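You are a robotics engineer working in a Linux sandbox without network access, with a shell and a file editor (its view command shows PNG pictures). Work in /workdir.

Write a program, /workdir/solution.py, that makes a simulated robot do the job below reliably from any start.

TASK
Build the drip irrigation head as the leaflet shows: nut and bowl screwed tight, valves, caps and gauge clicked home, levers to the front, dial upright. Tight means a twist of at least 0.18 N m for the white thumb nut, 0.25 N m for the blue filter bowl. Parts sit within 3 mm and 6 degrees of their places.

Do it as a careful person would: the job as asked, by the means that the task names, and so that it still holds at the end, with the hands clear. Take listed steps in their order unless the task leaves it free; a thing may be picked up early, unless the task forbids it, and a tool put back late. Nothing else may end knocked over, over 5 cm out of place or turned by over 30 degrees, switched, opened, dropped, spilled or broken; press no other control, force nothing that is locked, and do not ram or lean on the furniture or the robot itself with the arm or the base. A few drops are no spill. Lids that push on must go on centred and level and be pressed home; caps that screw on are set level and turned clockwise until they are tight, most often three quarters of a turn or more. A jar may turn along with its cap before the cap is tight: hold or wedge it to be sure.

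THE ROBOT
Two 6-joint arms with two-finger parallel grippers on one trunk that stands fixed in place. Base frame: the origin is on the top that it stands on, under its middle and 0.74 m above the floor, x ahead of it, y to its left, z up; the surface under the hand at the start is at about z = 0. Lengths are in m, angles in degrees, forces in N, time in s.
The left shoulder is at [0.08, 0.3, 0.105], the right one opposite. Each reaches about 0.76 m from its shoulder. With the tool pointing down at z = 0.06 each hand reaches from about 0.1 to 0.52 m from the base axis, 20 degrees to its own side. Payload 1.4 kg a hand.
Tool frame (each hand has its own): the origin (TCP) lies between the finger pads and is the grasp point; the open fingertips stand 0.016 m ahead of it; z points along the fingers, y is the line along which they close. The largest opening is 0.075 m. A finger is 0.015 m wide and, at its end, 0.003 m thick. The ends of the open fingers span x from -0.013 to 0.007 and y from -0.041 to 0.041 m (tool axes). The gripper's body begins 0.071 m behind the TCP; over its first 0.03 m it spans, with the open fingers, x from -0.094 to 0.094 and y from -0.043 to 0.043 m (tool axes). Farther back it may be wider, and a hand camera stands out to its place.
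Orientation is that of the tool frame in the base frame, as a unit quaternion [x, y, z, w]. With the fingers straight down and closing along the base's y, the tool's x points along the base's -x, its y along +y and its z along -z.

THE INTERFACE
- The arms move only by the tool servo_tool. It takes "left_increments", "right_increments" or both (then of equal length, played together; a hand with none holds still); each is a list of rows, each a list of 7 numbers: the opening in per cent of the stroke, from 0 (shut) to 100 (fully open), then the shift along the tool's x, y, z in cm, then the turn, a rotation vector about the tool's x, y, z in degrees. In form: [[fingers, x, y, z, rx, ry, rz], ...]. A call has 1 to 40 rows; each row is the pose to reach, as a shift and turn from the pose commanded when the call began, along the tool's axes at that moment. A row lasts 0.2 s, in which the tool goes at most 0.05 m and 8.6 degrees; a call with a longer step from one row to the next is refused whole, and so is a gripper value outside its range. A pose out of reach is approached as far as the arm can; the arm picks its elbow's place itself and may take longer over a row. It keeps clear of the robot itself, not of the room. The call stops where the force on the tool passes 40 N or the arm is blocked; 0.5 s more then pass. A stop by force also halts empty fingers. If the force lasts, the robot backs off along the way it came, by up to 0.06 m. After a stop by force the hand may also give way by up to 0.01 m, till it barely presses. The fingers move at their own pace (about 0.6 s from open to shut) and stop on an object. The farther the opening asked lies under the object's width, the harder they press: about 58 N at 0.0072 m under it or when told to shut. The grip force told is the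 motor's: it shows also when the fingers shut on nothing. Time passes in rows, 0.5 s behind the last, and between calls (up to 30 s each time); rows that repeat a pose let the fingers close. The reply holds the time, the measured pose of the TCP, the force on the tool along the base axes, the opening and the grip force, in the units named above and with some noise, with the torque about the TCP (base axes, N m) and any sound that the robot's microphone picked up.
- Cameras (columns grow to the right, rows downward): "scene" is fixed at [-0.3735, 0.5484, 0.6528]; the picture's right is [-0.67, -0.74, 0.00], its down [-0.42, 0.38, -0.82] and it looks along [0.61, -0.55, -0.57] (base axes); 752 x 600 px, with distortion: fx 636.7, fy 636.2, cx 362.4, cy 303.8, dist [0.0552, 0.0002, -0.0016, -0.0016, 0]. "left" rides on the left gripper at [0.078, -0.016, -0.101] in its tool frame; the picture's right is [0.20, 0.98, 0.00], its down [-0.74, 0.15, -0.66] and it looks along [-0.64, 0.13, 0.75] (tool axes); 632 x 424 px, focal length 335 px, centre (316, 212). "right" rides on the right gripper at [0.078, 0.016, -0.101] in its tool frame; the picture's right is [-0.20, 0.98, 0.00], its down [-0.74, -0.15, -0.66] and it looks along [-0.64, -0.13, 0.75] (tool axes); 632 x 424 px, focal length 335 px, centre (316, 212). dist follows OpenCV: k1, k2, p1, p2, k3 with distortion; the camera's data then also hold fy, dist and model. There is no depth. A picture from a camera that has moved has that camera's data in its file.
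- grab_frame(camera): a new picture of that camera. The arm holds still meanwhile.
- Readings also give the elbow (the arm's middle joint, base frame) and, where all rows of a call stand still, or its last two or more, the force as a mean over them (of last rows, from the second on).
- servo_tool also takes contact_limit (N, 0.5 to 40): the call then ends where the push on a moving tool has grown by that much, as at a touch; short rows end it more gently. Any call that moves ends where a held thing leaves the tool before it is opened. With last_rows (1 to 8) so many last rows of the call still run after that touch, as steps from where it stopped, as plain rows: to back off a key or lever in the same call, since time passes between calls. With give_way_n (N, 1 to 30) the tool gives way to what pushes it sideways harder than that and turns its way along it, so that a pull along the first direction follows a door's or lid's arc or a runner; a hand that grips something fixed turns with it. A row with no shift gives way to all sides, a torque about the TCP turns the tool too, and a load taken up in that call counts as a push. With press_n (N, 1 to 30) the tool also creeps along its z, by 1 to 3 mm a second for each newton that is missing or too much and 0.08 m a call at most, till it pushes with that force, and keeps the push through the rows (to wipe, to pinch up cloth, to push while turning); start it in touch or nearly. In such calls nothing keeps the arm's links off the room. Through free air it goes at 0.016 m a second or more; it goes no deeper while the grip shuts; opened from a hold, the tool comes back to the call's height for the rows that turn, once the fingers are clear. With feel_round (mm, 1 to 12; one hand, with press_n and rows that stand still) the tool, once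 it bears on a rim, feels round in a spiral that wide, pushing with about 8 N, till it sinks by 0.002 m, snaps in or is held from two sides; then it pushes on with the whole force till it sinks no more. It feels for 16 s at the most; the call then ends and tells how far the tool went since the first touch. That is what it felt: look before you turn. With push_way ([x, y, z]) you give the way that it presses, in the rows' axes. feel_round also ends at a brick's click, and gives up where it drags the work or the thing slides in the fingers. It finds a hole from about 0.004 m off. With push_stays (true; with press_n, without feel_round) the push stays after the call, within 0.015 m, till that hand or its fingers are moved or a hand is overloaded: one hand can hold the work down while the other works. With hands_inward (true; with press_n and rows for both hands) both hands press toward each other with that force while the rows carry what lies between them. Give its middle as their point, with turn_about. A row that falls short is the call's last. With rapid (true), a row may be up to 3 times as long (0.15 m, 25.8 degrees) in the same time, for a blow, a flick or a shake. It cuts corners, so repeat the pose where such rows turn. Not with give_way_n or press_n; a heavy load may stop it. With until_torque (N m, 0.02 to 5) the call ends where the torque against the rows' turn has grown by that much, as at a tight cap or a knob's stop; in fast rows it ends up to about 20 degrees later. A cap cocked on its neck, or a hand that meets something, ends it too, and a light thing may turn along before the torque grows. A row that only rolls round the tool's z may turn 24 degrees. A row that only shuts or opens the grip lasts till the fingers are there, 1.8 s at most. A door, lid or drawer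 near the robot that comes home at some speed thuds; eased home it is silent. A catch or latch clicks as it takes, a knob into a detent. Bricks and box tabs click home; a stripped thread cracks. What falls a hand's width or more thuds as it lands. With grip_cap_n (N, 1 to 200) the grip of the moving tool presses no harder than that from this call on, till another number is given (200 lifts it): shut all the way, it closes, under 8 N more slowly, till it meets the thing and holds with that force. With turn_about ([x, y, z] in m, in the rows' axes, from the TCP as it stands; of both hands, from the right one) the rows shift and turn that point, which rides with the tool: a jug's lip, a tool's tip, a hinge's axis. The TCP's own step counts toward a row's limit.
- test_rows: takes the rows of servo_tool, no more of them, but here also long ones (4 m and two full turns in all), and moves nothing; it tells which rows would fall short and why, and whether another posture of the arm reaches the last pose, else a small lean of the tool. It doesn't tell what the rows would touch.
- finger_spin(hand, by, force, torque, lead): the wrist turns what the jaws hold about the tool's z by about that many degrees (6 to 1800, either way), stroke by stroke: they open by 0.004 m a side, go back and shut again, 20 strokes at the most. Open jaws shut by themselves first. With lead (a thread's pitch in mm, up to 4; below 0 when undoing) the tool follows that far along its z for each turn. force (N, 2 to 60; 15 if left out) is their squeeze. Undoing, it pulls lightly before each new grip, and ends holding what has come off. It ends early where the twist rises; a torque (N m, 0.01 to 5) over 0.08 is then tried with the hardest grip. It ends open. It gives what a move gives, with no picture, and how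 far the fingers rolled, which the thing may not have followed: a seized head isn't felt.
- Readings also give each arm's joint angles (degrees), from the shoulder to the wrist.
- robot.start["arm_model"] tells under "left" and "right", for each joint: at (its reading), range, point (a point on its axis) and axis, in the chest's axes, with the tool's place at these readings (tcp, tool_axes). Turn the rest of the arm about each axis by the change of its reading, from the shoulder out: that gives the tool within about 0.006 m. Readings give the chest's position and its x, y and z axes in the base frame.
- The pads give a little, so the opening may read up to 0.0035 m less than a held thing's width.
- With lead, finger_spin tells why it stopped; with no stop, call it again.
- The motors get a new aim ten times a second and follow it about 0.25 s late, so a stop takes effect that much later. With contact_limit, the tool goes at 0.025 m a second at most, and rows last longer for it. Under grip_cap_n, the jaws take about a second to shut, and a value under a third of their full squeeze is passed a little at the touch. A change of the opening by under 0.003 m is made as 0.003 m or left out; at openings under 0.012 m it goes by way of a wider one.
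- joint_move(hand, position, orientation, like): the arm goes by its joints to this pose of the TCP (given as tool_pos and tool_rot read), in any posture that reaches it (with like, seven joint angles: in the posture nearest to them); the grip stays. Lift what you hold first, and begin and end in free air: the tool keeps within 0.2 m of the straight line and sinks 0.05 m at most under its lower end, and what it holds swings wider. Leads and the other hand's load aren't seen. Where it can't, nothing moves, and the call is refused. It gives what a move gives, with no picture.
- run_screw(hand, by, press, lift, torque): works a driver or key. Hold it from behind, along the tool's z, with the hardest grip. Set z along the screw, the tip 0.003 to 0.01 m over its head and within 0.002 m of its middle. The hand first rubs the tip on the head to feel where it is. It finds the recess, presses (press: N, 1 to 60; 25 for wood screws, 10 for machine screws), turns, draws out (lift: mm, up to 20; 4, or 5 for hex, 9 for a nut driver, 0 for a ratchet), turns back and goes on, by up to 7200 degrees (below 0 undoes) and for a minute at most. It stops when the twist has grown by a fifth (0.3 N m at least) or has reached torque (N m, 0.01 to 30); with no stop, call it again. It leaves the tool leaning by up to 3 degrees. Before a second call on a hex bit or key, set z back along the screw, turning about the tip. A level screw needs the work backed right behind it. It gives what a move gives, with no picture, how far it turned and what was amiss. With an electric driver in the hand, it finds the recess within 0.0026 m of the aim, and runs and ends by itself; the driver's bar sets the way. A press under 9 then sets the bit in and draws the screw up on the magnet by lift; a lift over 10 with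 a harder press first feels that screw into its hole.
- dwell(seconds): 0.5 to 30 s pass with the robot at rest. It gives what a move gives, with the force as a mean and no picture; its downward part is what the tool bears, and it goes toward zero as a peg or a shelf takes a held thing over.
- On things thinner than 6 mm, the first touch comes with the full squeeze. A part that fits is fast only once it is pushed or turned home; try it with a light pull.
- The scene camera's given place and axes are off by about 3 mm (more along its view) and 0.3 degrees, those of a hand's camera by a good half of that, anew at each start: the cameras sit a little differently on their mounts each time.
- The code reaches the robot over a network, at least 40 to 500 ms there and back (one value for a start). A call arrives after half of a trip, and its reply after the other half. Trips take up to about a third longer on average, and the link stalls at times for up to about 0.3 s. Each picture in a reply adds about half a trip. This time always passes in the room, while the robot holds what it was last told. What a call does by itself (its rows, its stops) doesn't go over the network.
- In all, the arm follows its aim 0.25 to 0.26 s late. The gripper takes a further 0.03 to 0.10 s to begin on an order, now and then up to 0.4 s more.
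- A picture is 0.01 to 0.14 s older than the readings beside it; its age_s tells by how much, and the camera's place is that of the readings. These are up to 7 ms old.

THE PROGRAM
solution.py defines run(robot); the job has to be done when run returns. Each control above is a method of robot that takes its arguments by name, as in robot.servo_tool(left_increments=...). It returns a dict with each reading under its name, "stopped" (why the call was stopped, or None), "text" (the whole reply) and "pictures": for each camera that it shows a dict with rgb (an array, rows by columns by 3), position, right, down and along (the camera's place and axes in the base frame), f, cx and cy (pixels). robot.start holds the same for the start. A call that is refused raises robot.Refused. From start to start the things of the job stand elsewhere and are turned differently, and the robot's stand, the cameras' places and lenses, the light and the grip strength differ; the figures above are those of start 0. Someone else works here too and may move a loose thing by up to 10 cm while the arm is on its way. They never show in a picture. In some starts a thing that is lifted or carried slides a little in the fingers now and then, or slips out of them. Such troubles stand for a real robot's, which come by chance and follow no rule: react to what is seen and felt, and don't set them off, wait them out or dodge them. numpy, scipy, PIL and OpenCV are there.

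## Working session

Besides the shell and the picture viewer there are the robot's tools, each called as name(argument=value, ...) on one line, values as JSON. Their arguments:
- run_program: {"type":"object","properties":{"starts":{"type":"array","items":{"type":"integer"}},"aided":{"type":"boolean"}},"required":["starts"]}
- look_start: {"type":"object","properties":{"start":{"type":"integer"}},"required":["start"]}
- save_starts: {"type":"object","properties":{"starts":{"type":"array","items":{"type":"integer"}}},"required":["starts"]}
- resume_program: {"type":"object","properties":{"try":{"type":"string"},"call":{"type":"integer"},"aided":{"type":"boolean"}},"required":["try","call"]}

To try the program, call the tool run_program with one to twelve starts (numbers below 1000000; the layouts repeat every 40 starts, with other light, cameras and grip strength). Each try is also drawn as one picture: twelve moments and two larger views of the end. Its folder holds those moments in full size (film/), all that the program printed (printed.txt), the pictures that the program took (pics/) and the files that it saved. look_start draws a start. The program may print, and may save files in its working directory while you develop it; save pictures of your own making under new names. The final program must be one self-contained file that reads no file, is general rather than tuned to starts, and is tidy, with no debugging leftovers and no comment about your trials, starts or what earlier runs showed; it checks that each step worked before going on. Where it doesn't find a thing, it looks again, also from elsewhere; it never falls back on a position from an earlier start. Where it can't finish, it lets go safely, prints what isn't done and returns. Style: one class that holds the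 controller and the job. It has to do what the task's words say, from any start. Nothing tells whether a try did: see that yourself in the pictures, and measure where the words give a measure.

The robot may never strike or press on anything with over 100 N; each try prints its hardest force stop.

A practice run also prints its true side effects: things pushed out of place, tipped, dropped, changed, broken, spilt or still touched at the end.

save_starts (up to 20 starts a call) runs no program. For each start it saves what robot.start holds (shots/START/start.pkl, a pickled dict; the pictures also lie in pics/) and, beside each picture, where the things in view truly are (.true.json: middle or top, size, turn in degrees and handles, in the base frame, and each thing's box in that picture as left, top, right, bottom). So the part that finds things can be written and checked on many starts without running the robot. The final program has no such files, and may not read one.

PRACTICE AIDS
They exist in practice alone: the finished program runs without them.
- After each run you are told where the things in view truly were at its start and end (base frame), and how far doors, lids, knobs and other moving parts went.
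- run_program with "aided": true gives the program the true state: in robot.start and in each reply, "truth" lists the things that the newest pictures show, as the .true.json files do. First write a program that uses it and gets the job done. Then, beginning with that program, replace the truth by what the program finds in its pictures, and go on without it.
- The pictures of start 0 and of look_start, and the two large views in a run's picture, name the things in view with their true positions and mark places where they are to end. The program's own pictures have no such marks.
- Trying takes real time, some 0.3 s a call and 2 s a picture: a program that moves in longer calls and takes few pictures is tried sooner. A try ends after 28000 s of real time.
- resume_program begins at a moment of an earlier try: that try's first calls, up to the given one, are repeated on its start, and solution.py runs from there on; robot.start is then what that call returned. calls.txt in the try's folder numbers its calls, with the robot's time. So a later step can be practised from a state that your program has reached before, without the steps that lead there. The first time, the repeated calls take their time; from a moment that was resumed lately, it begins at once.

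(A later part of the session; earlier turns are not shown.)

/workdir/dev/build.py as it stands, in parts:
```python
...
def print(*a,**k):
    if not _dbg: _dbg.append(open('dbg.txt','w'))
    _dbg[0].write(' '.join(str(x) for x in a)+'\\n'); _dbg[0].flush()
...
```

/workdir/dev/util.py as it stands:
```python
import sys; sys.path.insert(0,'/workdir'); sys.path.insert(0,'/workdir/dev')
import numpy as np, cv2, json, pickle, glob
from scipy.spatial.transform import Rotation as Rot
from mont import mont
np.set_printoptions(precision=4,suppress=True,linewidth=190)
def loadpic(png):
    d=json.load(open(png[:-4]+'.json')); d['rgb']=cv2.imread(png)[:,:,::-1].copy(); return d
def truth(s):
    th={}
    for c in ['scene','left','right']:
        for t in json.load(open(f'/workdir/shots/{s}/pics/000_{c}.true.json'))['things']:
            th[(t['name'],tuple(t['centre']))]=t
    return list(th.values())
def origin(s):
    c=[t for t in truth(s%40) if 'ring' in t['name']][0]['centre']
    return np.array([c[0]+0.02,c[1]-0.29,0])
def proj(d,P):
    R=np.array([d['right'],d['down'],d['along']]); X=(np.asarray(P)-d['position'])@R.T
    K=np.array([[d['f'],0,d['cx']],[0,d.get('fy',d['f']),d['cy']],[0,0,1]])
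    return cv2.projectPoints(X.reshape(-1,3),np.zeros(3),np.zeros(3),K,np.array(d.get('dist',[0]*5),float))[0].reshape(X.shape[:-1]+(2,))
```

```bash
cd /workdir && cat src/26_parts.py; cat dev/x_dev.py dev/e13.py dev/e14.py; cat /tmp/r2.py
```

```text
# How things look against the bench: their range of brightness, two hue parts, and the spread of these.
TINTS = np.array([[-0.55, 0.1, 0, 0, 0.07], [0.16, 1, -0.05, -0.16, 0.07], [-3, -0.6, -0.07, -0.21, 0.11],
                  [-1.4, -0.05, 0.23, 0.35, 0.09], [-2, -0.25, 1.0, 0.45, 0.22], [-1.5, -0.15, 0.63, 1.05, 0.15],
                  [-1.7, 0, 0.2, 1.1, 0.25], [-2, -0.25, -0.88, 0, 0.24], [-1.8, -0.2, -0.52, -0.98, 0.28]], np.float32)
PLAIN, WHITE, DARK = range(3)


def misfits(tint):
    """How unlike each of the tints a colour code is."""
    low, high, first, second, width = TINTS.T.reshape((5, -1) + (1,) * (tint.ndim - 1))
    beyond = np.maximum(low - tint[..., 0], 0) + np.maximum(tint[..., 0] - high, 0)
    return (beyond / 0.06) ** 2 + ((tint[..., 1] - first) ** 2 + (tint[..., 2] - second) ** 2) / width ** 2


def tint_of(colour):
    return misfits(colour_code(np.log((np.asarray(colour) + 12.0) / np.add(COLOURS["bench"], 12)))).argmin(0)


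def enlarged(view, values, stride):
    small = values.reshape(tuple(-(-view.size[::-1] // stride)) + values.shape[1:]).astype(np.float32)
    return cv2.warpAffine(small, np.eye(2, 3) * stride, tuple(view.size), borderMode=cv2.BORDER_REPLICATE)


def grown(mask, radius):
    return cv2.dilate(np.uint8(mask), cv2.getStructuringElement(cv2.MORPH_ELLIPSE, (2 * radius + 1,) * 2)) > 0


def weigh_colours(view, bench, known, unknown):
    """Notes, for each tint and pixel, how much better it explains the picture than the bench and the known solids.

    The looks of the unknown solids, and of all beyond the bench, say nothing.
    """
    eye, ways = view.pose[:3, 3], rays(view, pixel_grid(view, 3))
    solids = joined(known, unknown)
    depth, which, colour = cast(solids, eye, ways)
    spots = apply(inverse(bench), eye + depth[:, None] * ways)[:, :2]
    strange = (which >= len(known)) | ((spots < BENCH_TOP[0]) | (spots > BENCH_TOP[1])).any(1) | (depth > 0.75)
    hand = grown(enlarged(view, np.isfinite(screen_depth(view, ways)), 3) > 0.2, 2)
    strange = grown(enlarged(view, strange, 3) > 0.2, 4)
    code = colour_code(np.log(view.image + 12))
    bare = (enlarged(view, which < 0, 3) > 0.9) & ~strange & ~hand
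    typical = np.median(code[bare], 0) if bare.sum() > 500 else np.float32([5.0, 0.14, 0.32])
    bare &= (np.abs(code - typical - [-0.16, 0, 0]) < [0.36, 0.1, 0.13]).all(-1)
    sums = cv2.blur(np.float32(np.dstack([code - typical, np.ones(bare.shape)]) * bare[..., None]), (61, 61))
    sums = cv2.blur(sums, (61, 61))
    view.tint = code - typical - sums[..., :3] / (sums[..., 3:] + 0.02)
    view.misfits = np.minimum(misfits(view.tint), 9)
    tints = np.where(which < 0, PLAIN, tint_of(colour))
    shiny = (which >= 0) & solids["shiny"][which]
    explained = np.where(strange, np.float32(4), np.float32(9))
    for tint, misfit in enumerate(view.misfits):
        shown = grown(enlarged(view, (tints == tint) | shiny & (tint <= WHITE), 3) > 0.2, 2)
        explained = np.where(shown & ~strange, np.minimum(explained, misfit), explained)
    view.gains = np.clip((explained - view.misfits) / 5, -1, 1) * ~hand
    view.unexplained = ~strange


def silhouette(view, shape, others, count=26):
    """Pixels at which the shape shows, with their tints, the area of each and the share that is not hidden."""
    eye, middle = view.pose[:3, 3], shape["centre"].mean(0)
    radius = (length(shape["centre"] - middle) + length(shape["half"][:, 1:])).max()
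    corners = project(view, middle + radius * np.vstack([view.pose[:3, :3].T, -view.pose[:3, :3].T]))
    low, high = corners.min(0), corners.max(0)
    pixels = lattice(*np.linspace(low - 0.08 * (high - low), high + 0.08 * (high - low), count).T)
    ways = rays(view, pixels)
    depth, which, colour = cast(shape, eye, ways)
    pixels, ways, depth, colour = (values[which >= 0] for values in (pixels, ways, depth, colour))
    open_ = inside(view, pixels, 0) & np.isinf(screen_depth(view, ways))
    shown = open_ & (cast(others, eye, ways)[0] > depth - 0.002)
    tints = tint_of(colour)
    return SimpleNamespace(pixels=pixels[shown], tints=tints[shown], area=np.prod(1.16 * (high - low) / (count - 1)),
                           share=shown.sum() / max(len(shown), 1), whole=open_.sum() / max(len(shown), 1))


def gain_of(view, outline, shifts=np.zeros((1, 2))):
    """The area, in pixels, that a silhouette explains at each of the shifts."""
    counted = outline.tints != PLAIN
    x, y = np.moveaxis(np.rint(outline.pixels[counted, None] + shifts).astype(int), -1, 0)
    within = (x >= 0) & (y >= 0) & (x < view.size[0]) & (y < view.size[1])
    return (view.gains[outline.tints[counted, None], y * within, x * within] * within).sum(0) * outline.area


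def bare_share(view, outline):
    """The share of a silhouette in which the bench shows instead."""
    x, y = np.rint(outline.pixels[outline.tints != PLAIN]).astype(int).T
    return np.mean(view.misfits[PLAIN, y, x] < 3) if len(x) else 0.0


def resting_doubt(kind, p, reach):
    """How a part that rests at that pose may lie otherwise, as the covariance of a twist about its foot."""
    upright = abs(p[2, 2]) > 0.95
    spin = 0.01 if kind.turns == 0 or kind is GAUGE else 15
    doubt = spread([reach, reach, 0.6 * MM], np.array([0.3, 0.3, 0.01] if upright else [1.5, 1.5, 10]) * DEG)
    doubt[3:, 3:] += np.outer(p[:3, 2], p[:3, 2]) * (spin * DEG) ** 2
    if p[2, 3] > 0.004 and upright and p[2, 2] > 0:
        doubt[3:5, 3:5] += np.eye(2) * (2.5 * DEG) ** 2
    return spread_at(doubt, pose(apply(p, kind.middle)), p[:3, 3])


def read_dial(view, p):
    """The gauge's pose, turned so that it agrees with the dial's needle and figures; None if they don't show."""
    angles = np.arange(0, 360, 3) * DEG
    points = apply(p, np.arange(5, 14)[:, None, None] * MM * heading(angles) + 0.0438 * Z)
    rim = points[-1, ::5]
    if unit(view.pose[:3, 3] - rim[0]) @ p[:3, 2] < 0.4 or not in_sight(view, rim, joined()).all():
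        return None
    darkness = -np.log(sample(view.image, project(view, points))[..., 1] + 12)
    darkness -= np.mean([np.roll(darkness, k, 1) for k in range(-7, 8)], 0)
    needle, figures = darkness[:4].mean(0), darkness[6:].mean(0)
    best = needle.argmax()
    if needle[best] < 0.01 + 1.8 * needle[np.abs(wrap(angles - angles[best])) > 25 * DEG].max():
        return None
    rough = angles[best] - 135 * DEG
    fine = np.angle(figures @ np.exp(8j * angles)) / 8
    return p @ pose(axes=about(2, rough + wrap(fine - rough, 45 * DEG)))


def read_barbs(view, p):
    """The head's pose, turned so that its barbs lie where the picture is darkest; None if that is unclear."""
    if unit(view.pose[:3, 3] - p[:3, 3]) @ p[:3, 2] < 0.5:
        return None
    angles = np.arange(0, 360, 1.5) * DEG
    radius, height = lattice([6.8, 7.8, 8.8], [22.5, 24.5, 26.5, 28.5, 30.5]).T[:, :, None, None] * MM
    points = apply(p, radius * heading(angles + 45 * DEG) + height * Z)
    darkness = -np.log(sample(view.image, project(view, points)).mean(2) + 12).reshape(-1, 60).mean(0)
    darkness = np.mean([np.roll(darkness, k) for k in range(-5, 6)], 0)
    best = angles[darkness.argmax()]
    lead = darkness.max() - darkness[np.abs(wrap(angles[:60] - best, 90 * DEG)) > 22 * DEG].max()
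    view.lead = lead  # dev
    return p @ pose(axes=about(2, wrap(best, 90 * DEG))) if lead > 0.09 else None


def read_turn(view, kind, p):
    """The pose with the turn about the part's axis that the view shows, or None."""
    return read_dial(view, p) if kind is GAUGE else read_barbs(view, p) if kind is HEAD else p


def turned_like(p, old):
    """The pose, turned about its own axis to lie nearest to the old one."""
    across = old[:3, 0] @ p[:3, :3]
    return p @ pose(axes=about(2, np.arctan2(across[1], across[0])))


def wrong_end(view, kind, p):
    """From 0 to 1: how clearly a cap or a head shows the camera its other end than the pose has it."""
    facing = unit(view.pose[:3, 3] - apply(p, kind.middle)) @ p[:3, 2]
    level = (kind.shape[1]["centre"][2] + kind.shape[1]["half"][2]) * (facing > 0)
    circles = [radius * heading(np.arange(12) * 30 * DEG) + level * Z for radius in (0.003, 0.0098)]
    middle, rim = (np.median(np.log(sample(view.image, project(view, apply(p, circle))) + 12)) for circle in circles)
    hollow = np.clip((rim - middle - 0.1) / 0.25, 0, 1)
    return abs(hollow - (facing < 0)) * min(abs(facing) / 0.25, 1)


def judge(view, kind, guess, others):
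    """Fits a resting part near the guess, and tells how well its edges and its colours bear that out."""
    fit = fit_model(view, kind.shape, guess, resting_doubt(kind, guess, 4 * MM), others, 0, (4, 2.5, 2))
    fit.kind, fit.outline = kind, silhouette(view, placed(kind.shape, fit.pose), others, 40)
    fit.gain = gain_of(view, fit.outline)[0]
    fit.cover = fit.gain / (fit.outline.area * max((fit.outline.tints != PLAIN).sum(), 1))
    fit.merit = fit.gain * (0.25 + fit.score)
    if kind is CAP or kind is HEAD:
        fit.merit *= (1 - 0.35 * wrong_end(view, kind, fit.pose)) * (0.9 if fit.pose[2, 2] < -0.5 else 1)
    fit.quality = fit.score * fit.outline.share ** 2 / length(fit.pose[:3, 3] - view.pose[:3, 3])
    return fit


def guesses_at(view, kind, pixel, size, stations, others):
    """The likeliest poses of a part that shows at that pixel: at its stations, or resting on the bench."""
    trials = []
    scale = view.f / length(on_plane(view, pixel, 0.015) - view.pose[:3, 3])
    reach = 0.3 * max(kind.height, kind.width) * scale + 0.25 * size
    shifts = lattice(*[np.linspace(-reach, reach, 15)] * 2)
    spins = np.arange(0, 360 / kind.turns, 20) * DEG if kind.turns and kind is not GAUGE else np.zeros(1)
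    for rest in kind.rests:
        height = apply(rest, kind.middle)[2]
        found = []
        for yaw in spins if abs(rest[2, 2]) > 0.95 else np.arange(0, 360, 20) * DEG:
            p = pose(on_plane(view, pixel, height) * [1, 1, 0], about(2, yaw)) @ rest
            gains = gain_of(view, silhouette(view, placed(kind.shape, p), others[:0], 20), shifts)
            best = on_plane(view, pixel + shifts[gains.argmax()], height)
            found.append((gains.max(), pose(best * [1, 1, 0], about(2, yaw)) @ rest))
        trials += sorted(found, key=lambda trial: -trial[0])[:1 if abs(rest[2, 2]) > 0.95 else 3]
    for station in stations:
        if length(project(view, apply(station, kind.middle)) - pixel) < kind.height * scale + size:
            found = [station @ pose(axes=about(2, yaw)) for yaw in spins]
            gains = [gain_of(view, silhouette(view, placed(kind.shape, p), others), shifts / reach * 3).max() for p in found]
            trials.append((1.15 * max(gains), found[np.argmax(gains)]))
    return trials


def mark_explained(view, shape):
    """Takes the pixels that a part shows at out of the further search."""
    outline = silhouette(view, shape, shape[:0], 60)
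    mask = np.zeros(view.unexplained.shape, np.uint8)
    for x, y in np.rint(outline.pixels).astype(int):
        cv2.circle(mask, (x, y), 2 + int(np.sqrt(outline.area)), 1, -1)
    view.unexplained &= mask == 0
    view.gains[:, mask > 0] = np.minimum(view.gains[:, mask > 0], 0)


def find_parts(view, kinds, stations, others, wanted=lambda point: True):
    """Fits of the parts that explain the patches of colour which are still unexplained."""
    found = []
    for tint in dict.fromkeys(tint_of(COLOURS[kind.colour]) for kind in kinds):
        rivals = [kind for kind in kinds if tint_of(COLOURS[kind.colour]) == tint]
        tried = np.zeros(view.unexplained.shape, bool)
        for _ in range(14):
            patches = np.uint8((view.gains[tint] > 0.6) & (view.misfits[tint] < 4) & view.unexplained & ~tried)
            patches = cv2.morphologyEx(patches, cv2.MORPH_OPEN, np.ones((2, 2)))
            _, labels, stats, centres = cv2.connectedComponentsWithStats(patches)
            spots = on_plane(view, centres, 0.015)
            areas = stats[:, 4] * (length(spots - view.pose[:3, 3]) / view.f) ** 2
            areas *= [number > 0 and area > 6e-5 and wanted(spot) for number, (area, spot) in enumerate(zip(areas, spots))]
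            if not areas.any():
                break
            best = areas.argmax()
            trials = [(gain, kind, p) for kind in rivals
                      for gain, p in guesses_at(view, kind, centres[best], stats[best, 2:4].max(), stations(kind), others)]
            trials.sort(key=lambda trial: -trial[0])
            fits = [judge(view, kind, p, others) for gain, kind, p in trials[:6] if gain > 0.75 * trials[0][0] > 0]
            fit = max(fits, key=lambda fit: fit.merit, default=None)
            if fit is not None and hasattr(view, 'tried'): view.tried.append((fit, fits))  # dev
            if fit is not None and fit.score > 0.35 and fit.cover > 0.45 and fit.outline.share > 0.45 and fit.outline.whole > 0.62:
                found.append(fit)
                mark_explained(view, placed(fit.kind.shape, fit.pose))
                others = joined(others, placed(fit.kind.shape, fit.pose))
            else:
                tried |= labels == best
    return found
KIND_OF={'ring':RING,'pack':PACK,'nut':NUT,'cap':CAP,'bowl':BOWL,'gauge':GAUGE,'head':HEAD}
def kind_of(t):
    w=t['name'].split(); return VALVES[w[0]] if w[-1]=='valve' else KIND_OF.get(w[-1])
def true_origin(A):
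    c=[t for t in A.robot.start['truth'] if 'ring' in t['name']]
    if c: return np.array([c[0]['centre'][0]+0.02,c[0]['centre'][1]-0.29,0])
    if not hasattr(A,'origin0'):
        c=[t for t in (A.truth or []) if 'ring' in t['name']]
        if not c: return A.bench[:3,3]
        A.origin0=np.array([c[0]['centre'][0]+0.02,c[0]['centre'][1]-0.29,0])
    return A.origin0
def versus(A,kind,p):
    if not A.truth or not A.robot.start.get('truth'): return ''
    c=[t for t in A.truth if kind_of(t) is kind]
    if not c: return '| -'
    mid=apply(pose(true_origin(A))@inverse(A.bench)@p,kind.middle+[-0.008*kind.lever,0,0])
    t=min(c,key=lambda t:length(mid-t['centre']))
    return '| T d=%s yaw %.0f tilt %.0f z %.0f'%(((t['centre']-mid)/MM).round(0),t['yaw'],t['tilt'],t['foot_top_z'][0]/MM)
def clock(A): return [r['t'] for n,k,r in A.robot.log if 't' in r][-1]
def go(robot):
    import time; t0=time.process_time(); w0=time.time()
    A=Assembler(robot)
    class Out(Exception): pass
    read=A.read
    def capped(reply):
        if reply.get('t',0)>CAP_T: raise Out()
        return read(reply)
    A.read=capped
    try:
        A.prepare(); print('prepared',clock(A),[p.kind.name for p in A.parts])
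        for seat in A.seats:
            print('==',seat.kind.name,'t %.0f cpu %.0f wall %.0f'%(clock(A),time.process_time()-t0,time.time()-w0))
            t1=clock(A); A.failed,A.last_seen=[],None
            if not A.persist(lambda:A.advance(seat),lambda:seat.done or clock(A)-t1>(520 if seat.thread else 330),5) or not seat.done:
                print('GAVE UP',seat.kind.name); A.clear_away()
                if seat.kind in (NUT,BOWL) or A.busy.load is not None: break
                seat.done=True
            robot.save()
        print('== end t %.0f cpu %.0f wall %.0f'%(clock(A),time.process_time()-t0,time.time()-w0))
        A.clear_away()
    except Out: print('OUT OF TIME')
    except Exception:
        import traceback; print('CRASH',traceback.format_exc())
CAP_T=1900
VARS={
 'V1':((68,3,2,8,3),(66,-3,-3,7,3),(65,-4,-5,2,2),(65,-1,-3,1,1.5)),
 'V2':((70,0,3,0,8),(66,0,3,0,8),(66,0,-5,0,7),(65,0,-6,0,2),(65,0,-3,0,1.5)),
 'V3':((68,2,2.5,6,6),(66,-3,-4,6,6),(65,-3,-6,1,2),(65,0,-3,0,1.5)),
 'V4':((68,0,0,0,2),(63,0,0,0,2),(63,4,-3,0,2),(63,0,-7,0,2),(63,-4,-3,0,2),(63,0,-3,0,1.5)),
}
def ringtruth(A,target):
    t=[t for t in A.truth or [] if 'ring' in t['name']]
    if not t: return None
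    t=t[0]; c=apply(A.bench@pose(-true_origin(A)),t['centre'])
    return (c-target[:3,3])/MM+[0,0,target[2,3]/MM],t['tilt']
def go(robot):
    A=Assembler(robot); n=start_no(robot)
    try:
        A.prepare(); seat=A.seats[0]
        part=seat.part=A.choose_part(seat); A.pick_up(part,A.reach_for(part,seat)); arm=A.busy
        place,target=A.carry(arm)
        if not place.final: print('not final'); return
        tool=A.holding_at(arm,target); low=-tool[:3,0]; out=unit((tool[:3,3]-target[:3,3])*[1,1,0])
        def goal(height,sl,so,pitch,lean):
            grip=target[:3,3]+0.0265*out+0.004*Z
            m=motion(grip,np.r_[MM*(sl*low+so*out)+(height*MM-target[2,3])*Z,DEG*(pitch*np.cross(Z,low)+lean*np.cross(Z,out))])
            return m@target@inverse(arm.load.grasp)
        def rep(tag):
            r=ringtruth(A,target); e=A.tool_of(arm)@arm.load.grasp if arm.load is not None else target
            d=(e[:3,3]-target[:3,3])/MM
            print('  ',tag,'est low %.1f out %.1f z %.1f pitch %.1f lean %.1f'%(d@low,d@out,e[2,3]/MM,e[:3,2]@low/DEG,e[:3,2]@out/DEG),'F %.0f %.0f %.0f'%(arm.force@low,arm.force@out,arm.force[2]),
                  '' if r is None else 'T low %.1f out %.1f zc %.1f tilt %.0f'%(r[0]@low,r[0]@out,r[0][2],r[1]))
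        names=sorted(VARS); names=names[n%4:]+names[:n%4]
        for name in names:
            steps=VARS[name]; s0=steps[0]; print('TRIAL',name)
            foot=arm.load.grasp[:3,3]
            A.glide(arm,goal(90,*s0[1:]),foot,touching=True)
            A.check_load(arm)
            A.approach(arm,goal(74,*s0[1:]),arm.load.grasp[:3,3],0.005,0.6*MM)
            A.check_load(arm); foot=arm.load.grasp[:3,3]
            A.trim(arm,foot,apply(goal(79,*s0[1:]),foot),0.5*MM)
            for s in steps:
                A.glide(arm,goal(*s),foot,touching=True); rep(s)
            rep('END '+name)
        if n%3==0:
            A.glide(arm,goal(78,0,0,0,2),foot,touching=True); A.glide(arm,goal(70,0,4,0,3),foot,touching=True); rep('miscentred')
        A.drop_ring(arm,target); rep('DROPPED')
        A.look(arm)
        r=ringtruth(A,target)
        if r is not None and r[1]>8:
            high=-unit(r[0]*[1,1,0]); axis=target[:3,3]*[1,1,0]; tips=np.array([0,0,0.0133])
            def poke(radius,z,spin=0): return pose(axis+radius*MM*high+z*MM*Z,np.c_[-high,np.cross(-Z,-high),-Z]@about(2,spin*DEG))@pose(-tips)
            rooms=[room_in_joints(A.angles_for(arm,poke(20,80,s)))-abs(s)*DEG*0.3 for s in (0,-30,30,-60,60,-90,90)]
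            spin=(0,-30,30,-60,60,-90,90)[int(np.argmax(np.minimum(rooms,5*DEG)))]; print('poke spin',spin,np.array(rooms)/DEG)
            A.travel(arm,A.leaning(arm,poke(24,160,spin),tips),0.0)
            A.look(arm); A.approach(arm,poke(24,90,spin),tips,0.005,1*MM)
            for radius,z in ((23,84),(24,79),(25,75),(28,74),(31,73),(34,72),(34,68)):
                A.glide(arm,poke(radius,z,spin),tips,touching=True); rep(('poke',radius,z,(apply(A.tool_of(arm),tips)[2]/MM).round(1)))
            A.draw_back(arm); A.look(arm); rep('POKED')
    except Exception:
        import traceback; print('CRASH',traceback.format_exc())
import sys; sys.path.insert(0,'/workdir/dev')
from ov import *
import time
def find_ring(view, seat, others):
    guesses=[seat, shifted(seat,0.02*Z), shifted(seat,0.008*Z)]
    for high in heading(SPINS[::2]):
        for tilt,height,shift in ((12,66,0),(22,67,1.5),(31,67.5,4),(10,58,0)):
            guesses.append(pose(seat[:3,3]*[1,1,0]+MM*(height*Z-shift*high),turn(tilt*DEG*np.cross(high,Z)))@pose(-RING.middle))
    doubt=spread(np.array([1.2,1.2,2])*MM,np.array([4,4,0.01])*DEG)
    rough=sorted((fit_model(view,RING.shape,g,doubt,others,0,(4,)) for g in guesses),key=lambda f:-f.score)
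    fits=[fit_model(view,RING.shape,f.pose,doubt,others,0,(3,2,2)) for f in rough[:6]]
    return sorted(fits,key=lambda f:-f.score)
for s in (0,1,3,6,8,9,12,21,27,30,35):
    Ls=looks('027_start%d'%s); ks=sorted(Ls)
    for k in (ks[-3],ks[-2],ks[-1]):
        f,n,rep,_=Ls[k]; v=view_of(f,n); seat=n['bench']@pose([0,0.135,0.05])
        t0=time.time(); fits=find_ring(v,seat,joined(placed(FIXTURES,n['bench']),n['robot']))
        T=[t for t in rep['truth'] if 'ring' in t['name']]
        def d(f):
            c=(apply(f.pose,RING.middle)-seat[:3,3]*[1,1,0])/MM; a=f.pose[:3,2]
            return '%.2f n%d t%.0f hi%.0f z%.1f off%.1f'%(f.score,f.count,np.arccos(a[2])/DEG,np.arctan2(-a[1],-a[0])/DEG,c[2],length(c[:2]))
        other=[x for x in fits if angle_between(x.pose[:3,2],fits[0].pose[:3,2])>6*DEG]
        print(s,k,d(fits[0]),'|',d(other[0]) if other else '', '| T',(T[0]['tilt'],T[0]['centre'][2]) if T else None,'tool',(np.arctan2(*(n['tool'][:3,3]-seat[:3,3])[1::-1])/DEG).round(),'%.1fs'%(time.time()-t0))
```

```bash
cd /workdir && ls dev runs | head -120 | tr '\n' ' '; echo; grep -l -i ring dev/e*.py; ls *.md notes* 2>/dev/null; for f in dev/e[0-9].py dev/e1[0-2].py; do echo "--- $f $(wc -l < $f)"; grep -i -m3 'ring' $f | cut -c1-200; done
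```

```text
dev: D1.pkl D2.pkl an1.py an2.py an3.py ba.py ba2.py base0.py brief.py build.py calls.py crop.py data.py det.py detpic.py e10.py e11.py e12.py e13.py e14.py e2.py e3.py e4.py e5.py e6.py e7.py e8.py e9.py geo.py held.pkl held.py items1.pkl lib.py logger.py mk0.sh moved.py names.py old_tail.txt ov.py plan_test.py show.py src_old sum.py t.py util.py x_common.py x_dev.py x_starts.py  runs: 003_start0 004_start0 005_start0 005_start1 006_start0 006_start22 007_start0 008_start10 008_start19 009_start0 009_start1 010_start0 011_start13 012_start1 013_start1 013_start13 014_start1 014_start13 015_start1 016_start0 016_start2 016_start3 016_start5 017_start0 017_start2 017_start3 017_start5 018_start0 018_start1 018_start13 018_start5 018_start9 019_start13 019_start23 020_start21 021_start10 021_start15 021_start19 021_start27 021_start39 021_start4 022_start10 022_start15 022_start19 022_start27 022_start39 022_start4 023_start28 024_start28 024_start38 025_start13 026_start40 026_start42 026_start44 026_start50 026_start53 026_start56 026_start59 026_start62 026_start67 026_start68 026_start73 026_start78 027_start0 027_start1 027_start12 027_start14 027_start21 027_start27 
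dev/e14.py
dev/e2.py
dev/e4.py
dev/e7.py
dev/e8.py
dev/e9.py
--- dev/e2.py 24
    ry=[t for t in robot.start['truth'] if 'ring' in t['name']][0]['centre'][1]-0.32
--- dev/e3.py 23
--- dev/e4.py 28
    ry=[t for t in T if 'ring' in t['name']][0]['centre'][1]
--- dev/e5.py 21
--- dev/e6.py 22
--- dev/e7.py 30
    part=named(A,RING); arm,G,seat=direct(A,part,at(0.054),0.09,arms=arms); pick(A,arm,part,G,3)
    lower(A,arm,goal,seat,(-0.004,-0.012,-0.018)); A.look(arm); let_go(A,arm); A.glide(arm,shifted(A.tool_of(arm),0.05*Z)); A.look(arm); tr(A,'ring'); part.fitted=True; part.pose=at(0.05)
        r=A.read(robot.finger_spin(hand=arm.name,by=720,force=20,torque=0.4,lead=3)); print('SPIN',r['t'],A.tool_of(arm)[:3,3]/MM,arm.q/DEG,arm.gap,tail(r)); A.look(arm); tr(A,'bowl'); tr(A,'ring')
--- dev/e8.py 26
    part=named(A,RING); home=part.pose
        A.fit_load(arm,A.look(arm)); tr(A,'ring'); print('gap',arm.gap)
        let_go(A,arm,0.04); A.look(arm); tr(A,'ring')
--- dev/e9.py 104
def ring_test(A,robot):
    part=named(A,RING); home=part.pose; at=lambda z: A.bench@pose([0,FILTER_Y*MM,z]); seat=at(0.049)
    show=lambda w,r: print(w,where(A,arm,seat),'gap',arm.gap,arm.force,tru(r,'ring'),tail(r))
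--- dev/e10.py 59
--- dev/e11.py 7
--- dev/e12.py 24
```

```bash
cd /workdir; cat dev/e8.py | cut -c1-260; ls runs | tail -12
```

```text
def tr(A,w): print('TRUTH',[(t['centre'],t['yaw'],t['tilt'],t['foot_top_z'],t['size']) for t in A.truth if w in t['name']])
def go(robot):
    A=Assembler(robot); A.find_bench(); truth_parts(A,robot.start['truth'])
    arms=A.arms[:1]; calibrate_arms(A,arms=arms); arm=arms[0]
    p=apply(A.bench,[-0.085,-0.03,0])
    for yaw,tilt,gap in ((-20,0,0.03),(-20,0,0.0),(-20,25,0.03),(-40,-25,0.03)):
        T=down(p,yaw,tilt)@pose([0,0,-0.016]); arm.opening=gap
        print('clear',A.clearance(arm,A.angles_for(arm,shifted(T,0.02*Z)),A.obstacles(arm),gap),room_in_joints(A.angles_for(arm,shifted(T,0.04*Z))))
        if A.clearance(arm,A.angles_for(arm,shifted(T,0.02*Z)),A.obstacles(arm),gap)<0.003: continue
        A.travel(arm,A.angles_for(arm,shifted(T,0.04*Z))); A.look(arm); A.arrive(arm,shifted(T,0.012*Z),-Z); A.look(arm)
        n=len(arm.sightings)
        for z in (0.004,-0.003,-0.01,-0.016):
            A.glide(arm,shifted(T,z*Z),hold=2,touching=True); a=apply(A.tool_of(arm),[0,0,0.016])[2]/MM
            keep=arm.errors,arm.doubt,arm.local
            v=A.look(arm); b=apply(A.tool_of(arm),[0,0,0.016])[2]/MM
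            arm.errors,arm.doubt,arm.local=keep; del arm.sightings[n:]
            print('touch',tilt,gap,z,'model %.1f seen %.1f'%(a,b),arm.force)
        A.glide(arm,shifted(T,0.04*Z))
    part=named(A,RING); home=part.pose
    for force,dz,tilt in ((3,0,0),(3,-0.004,0),(8,-0.003,0),(20,-0.003,0)):
        part.pose=home
        arm,G,seat=direct(A,part,shifted(home,0.01*Z),0.01,tilts=np.array([tilt*DEG]),arms=arms); pick(A,arm,part,shifted(G,dz*Z),force)
        A.fit_load(arm,A.look(arm)); tr(A,'ring'); print('gap',arm.gap)
        if arm.gap>0.03:
            A.arrive(arm,shifted(home,0.008*Z)@inverse(arm.grasp),-Z); A.glide(arm,shifted(home,0.001*Z)@inverse(arm.grasp),hold=2); 
        let_go(A,arm,0.04); A.look(arm); tr(A,'ring')
027_start0
027_start1
027_start12
027_start14
027_start21
027_start27
027_start3
027_start30
027_start35
027_start6
027_start8
027_start9
```

```bash
cd /workdir && cat dev/held.py dev/lib.py dev/ov.py dev/plan_test.py | cut -c1-240; ls -t /tmp/*.py | head; nproc
```

```text
"""collects all looks with a load, with the truth, into held.pkl"""
from ov import *
np.set_printoptions(precision=1,suppress=True,linewidth=200)
KO={'ring':'ring','pack':'pack','nut':'nut','cap':'cap','bowl':'bowl','gauge':'gauge','head':'head'}
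def kname(t):
    w=t['name'].split(); return w[0]+' valve' if w[-1]=='valve' else KO.get(w[-1])
out=[]
for run in sorted(sum([glob.glob('/workdir/runs/%s_start*'%r) for r in sys.argv[1:]],[])):
    pics,L=runpics(run); c=[t for t in L[0][2]['truth'] if 'ring' in t['name']]
    if not c: continue
    o=np.array([c[0]['centre'][0]+0.02,c[0]['centre'][1]-0.29,0]); g0=None; lasti=0
    for f,cam,r,i in pics:
        n=[x for x in L[i+1:i+3] if x[0]=='note:look']
        if not n: continue
        n=n[0][1]
        if not n['load']: g0=None; continue
        name,g=n['load']; first=g0 is None; g0=g if first else g0; kind=KN[name]
        T=[t for t in L[i][2]['truth'] if kname(t)==name]
        man=[t for t in L[i][2]['truth'] if 'manifold' in t['name']]
        if not T: continue
        P=n['tool']@g0; mid=apply(P,kind.middle+[-0.008*kind.lever,0,0])
        cs=[apply(n['bench']@pose(-o),t['centre']) for t in T]; j=int(np.argmin([length(c-mid) for c in cs]))
        if length(cs[j]-mid)>0.02: continue
        d=(cs[j]-mid)@n['tool'][:3,:3]; dt=T[j]['tilt']-np.arccos(P[2,2].clip(-1,1))/DEG
        out.append(dict(run=run.split('/')[-1],f=f,n=n,kind=name,g0=g0,centre=cs[j],tilt=T[j]['tilt'],d=d,dt=dt,first=first,t=r['t']))
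pickle.dump(out,open('held.pkl','wb'))
for name in KN:
    r=[x for x in out if x['kind']==name]
    if r: print(name,len(r),'d mean',np.median([x['d'] for x in r],0)/MM,'mad',1.5*np.median(np.abs([x['d'] for x in r]-np.median([x['d'] for x in r],0)),0)/MM,'dt',np.percentile(np.abs([x['dt'] for x in r]),[50,90]))
last=None
for x in out:
    if x['kind']!='ring' and (length(x['d'])>0.0035 or abs(x['dt'])>4):
        key=(x['run'],x['kind'],tuple(x['g0'].ravel()))
        if key!=last: print(x['run'],x['t'],x['kind'],x['first'],x['d']/MM,'%.0f'%x['dt'],x['tilt'])
        last=key
import sys,glob,os
sys.path.insert(0,'/workdir/dev')
from util import *
_src=''.join(open(_f).read() for _f in sorted(glob.glob('/workdir/src/[0-8]*.py')))
_all='/tmp/all_%d.py'%(hash(_src)%7 if 0 else 0); open(_all,'w').write(_src)
exec(compile(_src,_all,'exec'))
def draw(view,edges,match=None,scale=2,img=None,col=None):
    im=img if img is not None else cv2.resize(np.clip(view.image*1.15,0,255).astype(np.uint8)[:,:,::-1],None,fx=scale,fy=scale,interpolation=cv2.INTER_CUBIC)
    px=(project(view,edges.points)+0.5)*scale-0.5
    for k,p in enumerate(px):
        c=col or ((0,255,0) if match is None or match[k]>0.4 else (0,0,255))
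        cv2.circle(im,(int(round(p[0]*16)),int(round(p[1]*16))),12,c,-1,cv2.LINE_AA,4)
    return im
def runlog(run):
    """yields (kind, kw, reply, png files) """
    L=pickle.load(open(run+'/log.pkl','rb'))
    return L
def runpics(run):
    """list of (png, camera, last readings, index in log)"""
    L=runlog(run); files=sorted(glob.glob(run+'/pics/*.png'),key=lambda f:int(os.path.basename(f).split('_')[0]))
    files=[f for f in files if not os.path.basename(f).startswith('000_')]
    out=[];k=0;last=None
    for i,(n,kw,r) in enumerate(L):
        if 't' in r: last=r
        if n=='grab_frame':
            if k<len(files): out.append((files[k],kw['camera'],last,i))
            k+=1
    return out,L
"""ov.py out cols scale RUN:pic[,pic..] ... : pictures with the model edges drawn (o) or plain"""
from lib import *
KN={k.name:k for k in KINDS}
def looks(run):
    run=sorted(glob.glob(f'/workdir/runs/{run}*'),key=len)[0]; pics,L=runpics(run); out={}
    for f,c,r,i in pics:
        n=[x for x in L[i+1:i+3] if x[0]=='note:look']
        if n: out[int(os.path.basename(f).split('_')[0])]=(f,n[0][1],L[i][2],L[i+1:i+5])
    return out
def view_of(f,n):
    v=make_view(loadpic(f)); v.pose=n['camera']; v.screens=hand_screens(n['tool'],n['gap']); return v
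if __name__=='__main__':
    out,cols,scale=sys.argv[1],int(sys.argv[2]),float(sys.argv[3]); ims=[]
    for a in sys.argv[4:]:
        run,ps=a.split(':'); Ls=looks(run)
        for p in ps.split(','):
            f,n,_,after=Ls[int(p.rstrip('o'))]; v=view_of(f,n)
            im=cv2.resize(np.clip(v.image*1.15,0,255).astype(np.uint8)[:,:,::-1],None,fx=scale,fy=scale,interpolation=cv2.INTER_CUBIC)
            if p.endswith('o'):
                S=joined(placed(FIXTURES,n['bench']),*[placed(KN[k].shape,P) for k,P,_ in n['parts'] if P is not None])
                if n.get('load'):
                    P=[x[1]['pose'] for x in after if x[0]=='note:load']; S=joined(S,placed(KN[n['load'][0]].shape,P[0] if P else n['tool']@n['load'][1]))
                im=draw(v,expected_edges(v,S),None,scale,im)
            cv2.putText(im,run+':'+p,(4,14),0,0.5,(0,255,255),1); ims.append(im)
    while len(ims)%cols: ims.append(0*ims[0])
    cv2.imwrite(out,np.vstack([np.hstack(ims[k:k+cols]) for k in range(0,len(ims),cols)]))
"""offline: plans every step of a layout from the true start poses"""
from data import *
import time
class R:
    def note(self,*a,**k): pass
def tilt(p): return np.degrees(np.arccos(np.clip(p[2,2],-1,1)))
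def setup(s):
    r=R(); r.start=pickle.load(open(f'/workdir/shots/{s}/start.pkl','rb')); A=Assembler(r); A.bench=pose(origin(s)); A.make_seats()
    lf=[t for t in truth(s) if 'leaflet' in t['name']]
    if lf:
        yaw=(lf[0]['yaw']+90)*DEG; A.leaflet=placed(LEAFLET,pose(np.array(lf[0]['centre'])*[1,1,0]-0.096*heading(yaw),about(2,yaw)))
    T=[]
    for t in truth(s):
        if kind_of(t) and not any(u['name']==t['name'] and length(np.array(u['centre'])-t['centre'])<0.012 for u in T): T.append(t)
    for t in T:
        k=kind_of(t); p=true_pose(t,k)
        if t['tilt']>20:
            rest=min(k.rests,key=lambda r:abs(tilt(r)-t['tilt'])); yaw=t['yaw']+(180 if k is HEAD else 90 if 'valve' in k.name else 0)
            p=pose(np.array(t['centre'])*[1,1,0],about(2,yaw*DEG))@rest
        A.parts.append(SimpleNamespace(kind=k,pose=p,fitted=False,quality=2,turn_known=True))
    for arm in A.arms: arm.q=parked_posture(arm)
    return A
def simulate(A,s,verbose=False):
    out=[]
    for seat in A.seats:
        c=A.loose_parts(seat.kind); w=seat.kind.name.split()[0][:4]
        if not c:
            A.parts.append(SimpleNamespace(kind=seat.kind,pose=seat.pose,fitted=True)); seat.done=True; out.append(w+':?'); continue
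        part=min(c,key=lambda p:A.plan(p,seat).cost) if len(c)>1 else c[0]; txt=''; c0=None
        for hop in range(5):
            pl=A.plan(part,seat); c0=pl.cost if c0 is None else c0
            if not np.isfinite(pl.cost): txt+='FAIL(t%.0f at %s)'%(tilt(part.pose),part.pose[:2,3].round(2)); break
            arm=pl.arm; A.busy=arm; part.grasp=inverse(pl.grasp); A.forget(part); arm.load=part
            place,target=A.choose_place(arm,pl.places,pl.to_go,False); arm.load=None; A.parts.append(part)
            txt+=arm.name[0].upper()+('' if place.final else 's' if place is seat.loose else 'r' if place.rims else 'b' if tilt(target)<5 else 'l')
            if verbose: print(w,arm.name,'lean %.0f -> %.0f'%(180-tilt(part.pose@pl.grasp),180-tilt(target@pl.grasp)),'cost %.1f'%pl.cost,target[:3,3].round(3))
            part.pose=target
            if place.final: break
        if len(txt)>1 or c0>9: out.append('%s:%s(%.0f)'%(w,txt,c0))
        part.pose=seat.pose; part.fitted=True; seat.done=True
    return ' '.join(o for o in out if not o.endswith('?'))
if __name__=='__main__':
    for s in map(int,sys.argv[1:]):
        t=time.time(); A=setup(s); n=len(A.parts); print(s,n,simulate(A,s,len(sys.argv)==2),'%.0fs'%(time.time()-t),flush=True)
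/tmp/all_0.py
/tmp/r7.py
/tmp/r6.py
/tmp/r5.py
/tmp/r4.py
/tmp/r3.py
/tmp/r2.py
/tmp/r1.py
2
```

```bash
cd /workdir && cat /tmp/r7.py | cut -c1-260; echo ------; cat /tmp/r6.py | cut -c1-260
```

```text
import sys; sys.path.insert(0,'/workdir/dev')
from ov import *
np.set_printoptions(precision=2,suppress=True,linewidth=200)
H=pickle.load(open('held.pkl','rb'))
def conv(a):
    o=np.zeros(len(a),SOLID)
    for k in a.dtype.names: o[k]=a[k]
    if 'top_light' not in a.dtype.names: o['top_light']=0.24
    return o
combos=[(1,.24),(0.75,0.1),(0.75,-0.1),(0.6,0),(0.6,-0.2),(0.45,-0.2),(0.75,-0.25)]
print(combos)
for name in ('cap','nut','pack','gauge','head','bowl','red valve','yellow valve','blue valve'):
    R=[x for x in H if x['kind']==name and length(x['d'])<0.0025]; R=R[::max(1,len(R)//14)]; kind=KN[name]; res=[]
    for x in R:
        n=x['n']; v=view_of(x['f'],n); others=joined(placed(FIXTURES,n['bench']),*[placed(KN[k].shape,P) for k,P,_ in n['parts']],conv(n['robot']),conv(n['leaflet']))
        guess=n['tool']@x['g0']; doubt=spread_at(spread([1.5*MM,.5*MM,1.5*MM],np.array([0.5,1,0.5])*DEG),n['tool']@pose(PADS),guess[:3,3]); row=[]
        for s,t in combos:
            sh=kind.shape.copy(); sh['colour']*=s; sh['top_light']=t
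            f=fit_model(v,sh,guess,doubt,others); row.append((f.score,f.count,*((x['centre']-apply(f.pose,kind.middle+[-0.008*kind.lever,0,0]))@n['tool'][:3,:3]/MM)))
        res.append(row)
    res=np.array(res); print(name,len(R),'score',res[...,0].mean(0),'min',res[...,0].min(0),'n',res[...,1].mean(0).round(),'ex',res[...,2].mean(0)[[0,3,4]],'ez',res[...,4].mean(0)[[0,3,4]])
------
import sys; sys.path.insert(0,'/workdir/dev')
from ov import *
ims=[]
for run,ks in (('026_start50',(540,)),('026_start56',(408,432)),('026_start68',(494,))):
    Ls=looks(run)
    for k in ks:
        f,n,rep,_=Ls[k]; v=view_of(f,n); P=n['tool']@n['load'][1]
        c=project(v,apply(P,CAP.middle)).astype(int); sc=4
        im=cv2.resize(np.clip(v.image,0,255).astype(np.uint8)[:,:,::-1],None,fx=sc,fy=sc,interpolation=cv2.INTER_CUBIC)
        e=expected_edges(v,placed(CAP.shape,P),placed(FIXTURES,n['bench']))
        im2=draw(v,e,None,sc,im.copy())
        ims.append(np.vstack([x[(c[1]-40)*sc:(c[1]+40)*sc,(c[0]-40)*sc:(c[0]+40)*sc] for x in (im,im2)]))
cv2.imwrite('/tmp/o.png',np.hstack(ims))
```

```bash
cd /workdir && cat dev/moved.py | cut -c1-220; python3 dev/moved.py 027 2>&1 | tail -20; head -20 runs/027_start14/dbg.txt | cut -c1-200; ls runs/027_start14
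```

```text
"""moved.py RUN: when things that no hand holds have moved, and lateral forces"""
import sys,glob,pickle,numpy as np
for d in sorted(glob.glob('/workdir/runs/%s_start*'%sys.argv[1]),key=lambda d:int(d.split('start')[1])):
    if len(sys.argv)>2 and d.split('start')[1] not in sys.argv[2:]: continue
    L=pickle.load(open(d+'/log.pkl','rb')); seen={}; out=[]; t=0; big=[]
    for n,kw,r in L:
        t=r.get('t',t)
        for a in('left','right'):
            f=r.get(a+'_ft_force')
            if f and np.hypot(*f[:2])>11: big.append('%.0f:%s%.0f'%(t,a[0],np.hypot(*f[:2])))
        for x in r.get('truth') or []:
            if not any(w in x['name'] for w in('manifold','leaflet','rack','stand')): continue
            c=np.array(x['centre']); k=x['name']
            if k in seen and np.abs(c-seen[k][0]).max()>0.0015: out.append('%s %.0f-%.0f %s'%(k.split()[-1],seen[k][1],t,((c-seen[k][0])*1e3).round().astype(int)[:2])); seen[k]=[c,t]
            seen.setdefault(k,[c,t])[1]=t
    print(d.split('_')[1],out,'F',' '.join(big[:14]))
start0 [] F 146:l12
start1 [] F 169:l13 171:l11
start3 [] F 
start6 [] F 
start8 [] F 
start9 [] F 
start12 [] F 
start14 [] F 
start21 [] F 133:l15 135:l12 165:l11
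start27 [] F 145:l11
start30 [] F 
start35 [] F 
bench 0.70 283 leaflet 1.34 [ 0.55 -0.35] 5.5
    look right score 0.40 n 66 reach 8 surprise 1.1 moved [0. 0. 0. 0. 0. 0.]
    look right score 0.00 n 0 reach 6 surprise 0.0 moved [0. 0. 0. 0. 0. 0.]
    look right score 0.00 n 0 reach 11 surprise 0.0 moved [ 0. -0.  0.  0.  0.  0.]
  seen ring q 0.6 turn_known True | T d=[ 3. -5.  5.] yaw -93 tilt 29 z -3
CRASH Traceback (most recent call last):
  File "solution.py", line 2240, in go
    part=seat.part=A.choose_part(seat); A.pick_up(part,A.reach_for(part,seat)); arm=A.busy
                                                       ~~~~~~~~~~~^^^^^^^^^^^
  File "solution.py", line 1794, in reach_for
    raise Trouble("the %s is not where it was seen" % seat.kind.name)
<run_path>.Trouble: the ring is not where it was seen

calls.txt
dbg.txt
film
film.png
log.pkl
pics
printed.txt
solution.py
```

```bash
cd /workdir && cat > /tmp/q.py <<'E'
import pickle,numpy as np,sys
L=pickle.load(open('/workdir/runs/027_start14/log.pkl','rb')); t=0; last={}
for n,kw,r in L:
    t=r.get('t',t)
    if n=='servo_tool' and t<75:
        a='left' if 'left_increments' in kw else 'right'
        print('%.1f'%t,a,np.round(r[a+'_tool_pos'],3),np.round(r[a+'_joint angles']),r[a+'_ft_force'],r.get('heard'))
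    for x in r.get('truth') or []:
        if any(w in x['name'] for w in ('bowl','ring')):
            s=(tuple(np.round(x['centre'],3).tolist()),x['tilt'])
            if last.get(x['name'])!=s: print('   T',t,x['name'],s); last[x['name']]=s
E
python3 /tmp/q.py | head -50; cat runs/027_start14/printed.txt | tail -12 | cut -c1-400
```

```text
   T 0.0 red sealing ring ((0.25, 0.02, 0.015), 0)
   T 0.0 blue filter bowl ((0.41, 0.003, 0.056), 0)
1.8 left [0.384 0.294 0.196] [ 1. 10.  0. 76. 79. 89.  1.] [-1.0, 0.1, -2.3] None
3.2 right [ 0.382 -0.296  0.209] [ 0. 10.  0. 73. 82. 90.  1.] [1.4, 0.9, 1.3] None
5.8 left [0.196 0.498 0.224] [-55. -21.   0. 101.  70.  91.   0.] [2.9, 0.3, 3.2] None
8.4 right [ 0.199 -0.499  0.224] [-54. -20.   0. 100.  70.  91.   0.] [2.0, -2.0, 3.4] None
14.0 left [0.219 0.004 0.226] [43. -4.  0. 96. 62. 63. 54.] [-2.3, 2.3, -3.4] None
17.1 left [ 0.179 -0.008  0.227] [56.  5.  0. 80. 74. 66.  8.] [-2.2, 4.0, -3.2] None
21.5 left [ 0.221 -0.006  0.232] [ 76. -12.   0. 102.  57. 103. -94.] [2.1, -2.3, 2.5] None
24.2 left [0.288 0.004 0.231] [ 59.  14.   0.  65.  81.  91. -58.] [-4.0, 4.5, -5.7] None
29.8 left [0.198 0.499 0.226] [-55. -20.   0. 100.  70.  90.  -0.] [2.5, 0.4, 4.1] None
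32.6 right [ 0.218 -0.224  0.208] [ 27. -21.   0. 101.  86.  96.  19.] [1.8, -0.1, 1.7] None
35.4 right [ 0.145 -0.129  0.234] [ 65. -35.   0. 107.  81. 106.  82.] [2.0, -0.4, 2.2] None
38.8 right [ 0.278 -0.199  0.285] [  3. -25.   0.  96.  85.  73. 108.] [-2.2, 1.8, -3.7] None
41.8 right [ 0.281 -0.51   0.253] [-68.  -4.   0.  91.  83.  57.  87.] [-0.3, 3.5, -3.5] None
43.9 right [ 0.273 -0.498  0.294] [-66. -13.   0.  90.  80.  63.  95.] [-0.6, -1.5, 0.6] None
48.1 right [ 0.267 -0.233  0.229] [-17. -26.   0. 112.  86.  58. 100.] [1.8, -1.5, 1.6] None
51.6 right [ 0.4   -0.167  0.269] [  2.  -4.   0.  90.  65.  61. 100.] [-3.3, -0.7, -2.8] None
55.6 right [ 0.242 -0.456  0.202] [-52. -21.   0. 106.  80.  88. 100.] [2.1, -1.0, 2.3] None
60.4 right [ 0.11  -0.074  0.208] [ 53. -22.   0. 109.  82.  71. 100.] [2.0, 1.6, 2.3] None
63.0 right [0.206 0.013 0.277] [ 49. -15.   0. 100.  57.  70. 104.] [-2.4, -2.1, -3.7] None
68.2 right [ 0.479 -0.521  0.265] [-39.  25.   0.  53.  72.  71.  85.] [-4.2, 4.1, -5.0] None
72.5 right [ 0.11  -0.556  0.271] [-86. -16.   0.  87.  84.  94.  81.] [0.4, -2.5, 2.9] None
   T 83.6 red sealing ring ((0.253, 0.015, 0.02), 29)
   T 83.6 blue filter bowl ((0.302, -0.013, 0.03), 89)
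```

```bash
cd /workdir && ls runs/027_start14/film runs/027_start14/pics | tr '\n' ' ' | cut -c1-900; python3 - <<'E'
import pickle,numpy as np
L=pickle.load(open('/workdir/runs/027_start14/log.pkl','rb')); t=0
for n,kw,r in L:
    t=r.get('t',t)
    if n=='grab_frame': print(t,kw['camera'],len(r['truth']),[(x['name'].split()[-1],x['tilt']) for x in r['truth'] if 'bowl' in x['name'] or 'ring' in x['name']])
    if n=='servo_tool' and t>72:
        a='left' if 'left_increments' in kw else 'right'
        print('   %.1f'%t,a,np.round(r[a+'_tool_pos'],3),np.round(r[a+'_joint angles']),r[a+'_ft_force'],r.get('heard'))
E
```

```text
runs/027_start14/film: 00_0s.png 01_6s.png 02_8s.png 03_22s.png 04_30s.png 05_35s.png 06_42s.png 07_48s.png 08_56s.png 09_68s.png 10_79s.png 11_84s.png  runs/027_start14/pics: 000_left.json 000_left.png 000_right.json 000_right.png 000_scene.json 000_scene.png 006_scene.json 006_scene.png 009_left.json 009_left.png 011_left.json 011_left.png 014_left.json 014_left.png 016_left.json 016_left.png 020_right.json 020_right.png 023_right.json 023_right.png 025_right.json 025_right.png 028_right.json 028_right.png 030_right.json 030_right.png 033_right.json 033_right.png 035_right.json 035_right.png 038_right.json 038_right.png 040_right.json 040_right.png 043_right.json 043_right.png 046_right.json 046_right.png 048_right.json 048_right.png 051_right.json 051_right.png 053_right.json 053_right.png 
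8.4 scene 16 [('ring', 0), ('bowl', 0)]
14.0 left 16 [('ring', 0), ('bowl', 0)]
17.1 left 16 [('ring', 0), ('bowl', 0)]
21.5 left 16 [('ring', 0), ('bowl', 0)]
24.2 left 16 [('ring', 0), ('bowl', 0)]
32.6 right 16 [('ring', 0), ('bowl', 0)]
35.4 right 16 [('ring', 0), ('bowl', 0)]
38.8 right 16 [('ring', 0), ('bowl', 0)]
41.8 right 16 [('ring', 0), ('bowl', 0)]
43.9 right 16 [('ring', 0), ('bowl', 0)]
48.1 right 16 [('ring', 0), ('bowl', 0)]
51.6 right 16 [('ring', 0), ('bowl', 0)]
55.6 right 16 [('ring', 0), ('bowl', 0)]
60.4 right 16 [('ring', 0), ('bowl', 0)]
63.0 right 16 [('ring', 0), ('bowl', 0)]
68.2 right 16 [('ring', 0), ('bowl', 0)]
   72.5 right [ 0.11  -0.556  0.271] [-86. -16.   0.  87.  84.  94.  81.] [0.4, -2.5, 2.9] None
72.5 right 16 [('ring', 0), ('bowl', 0)]
   79.0 right [ 0.552 -0.015  0.299] [ 17.  32.   0.  53.  44.  58. 105.] [-7.8, -1.9, -4.6] None
79.0 right 16 [('ring', 0), ('bowl', 0)]
   83.6 right [0.25  0.002 0.094] [53. 23.  0. 84. 71. 91. 53.] [2.6, 2.0, 1.6] None
83.6 right 16 [('ring', 29), ('bowl', 89)]
```

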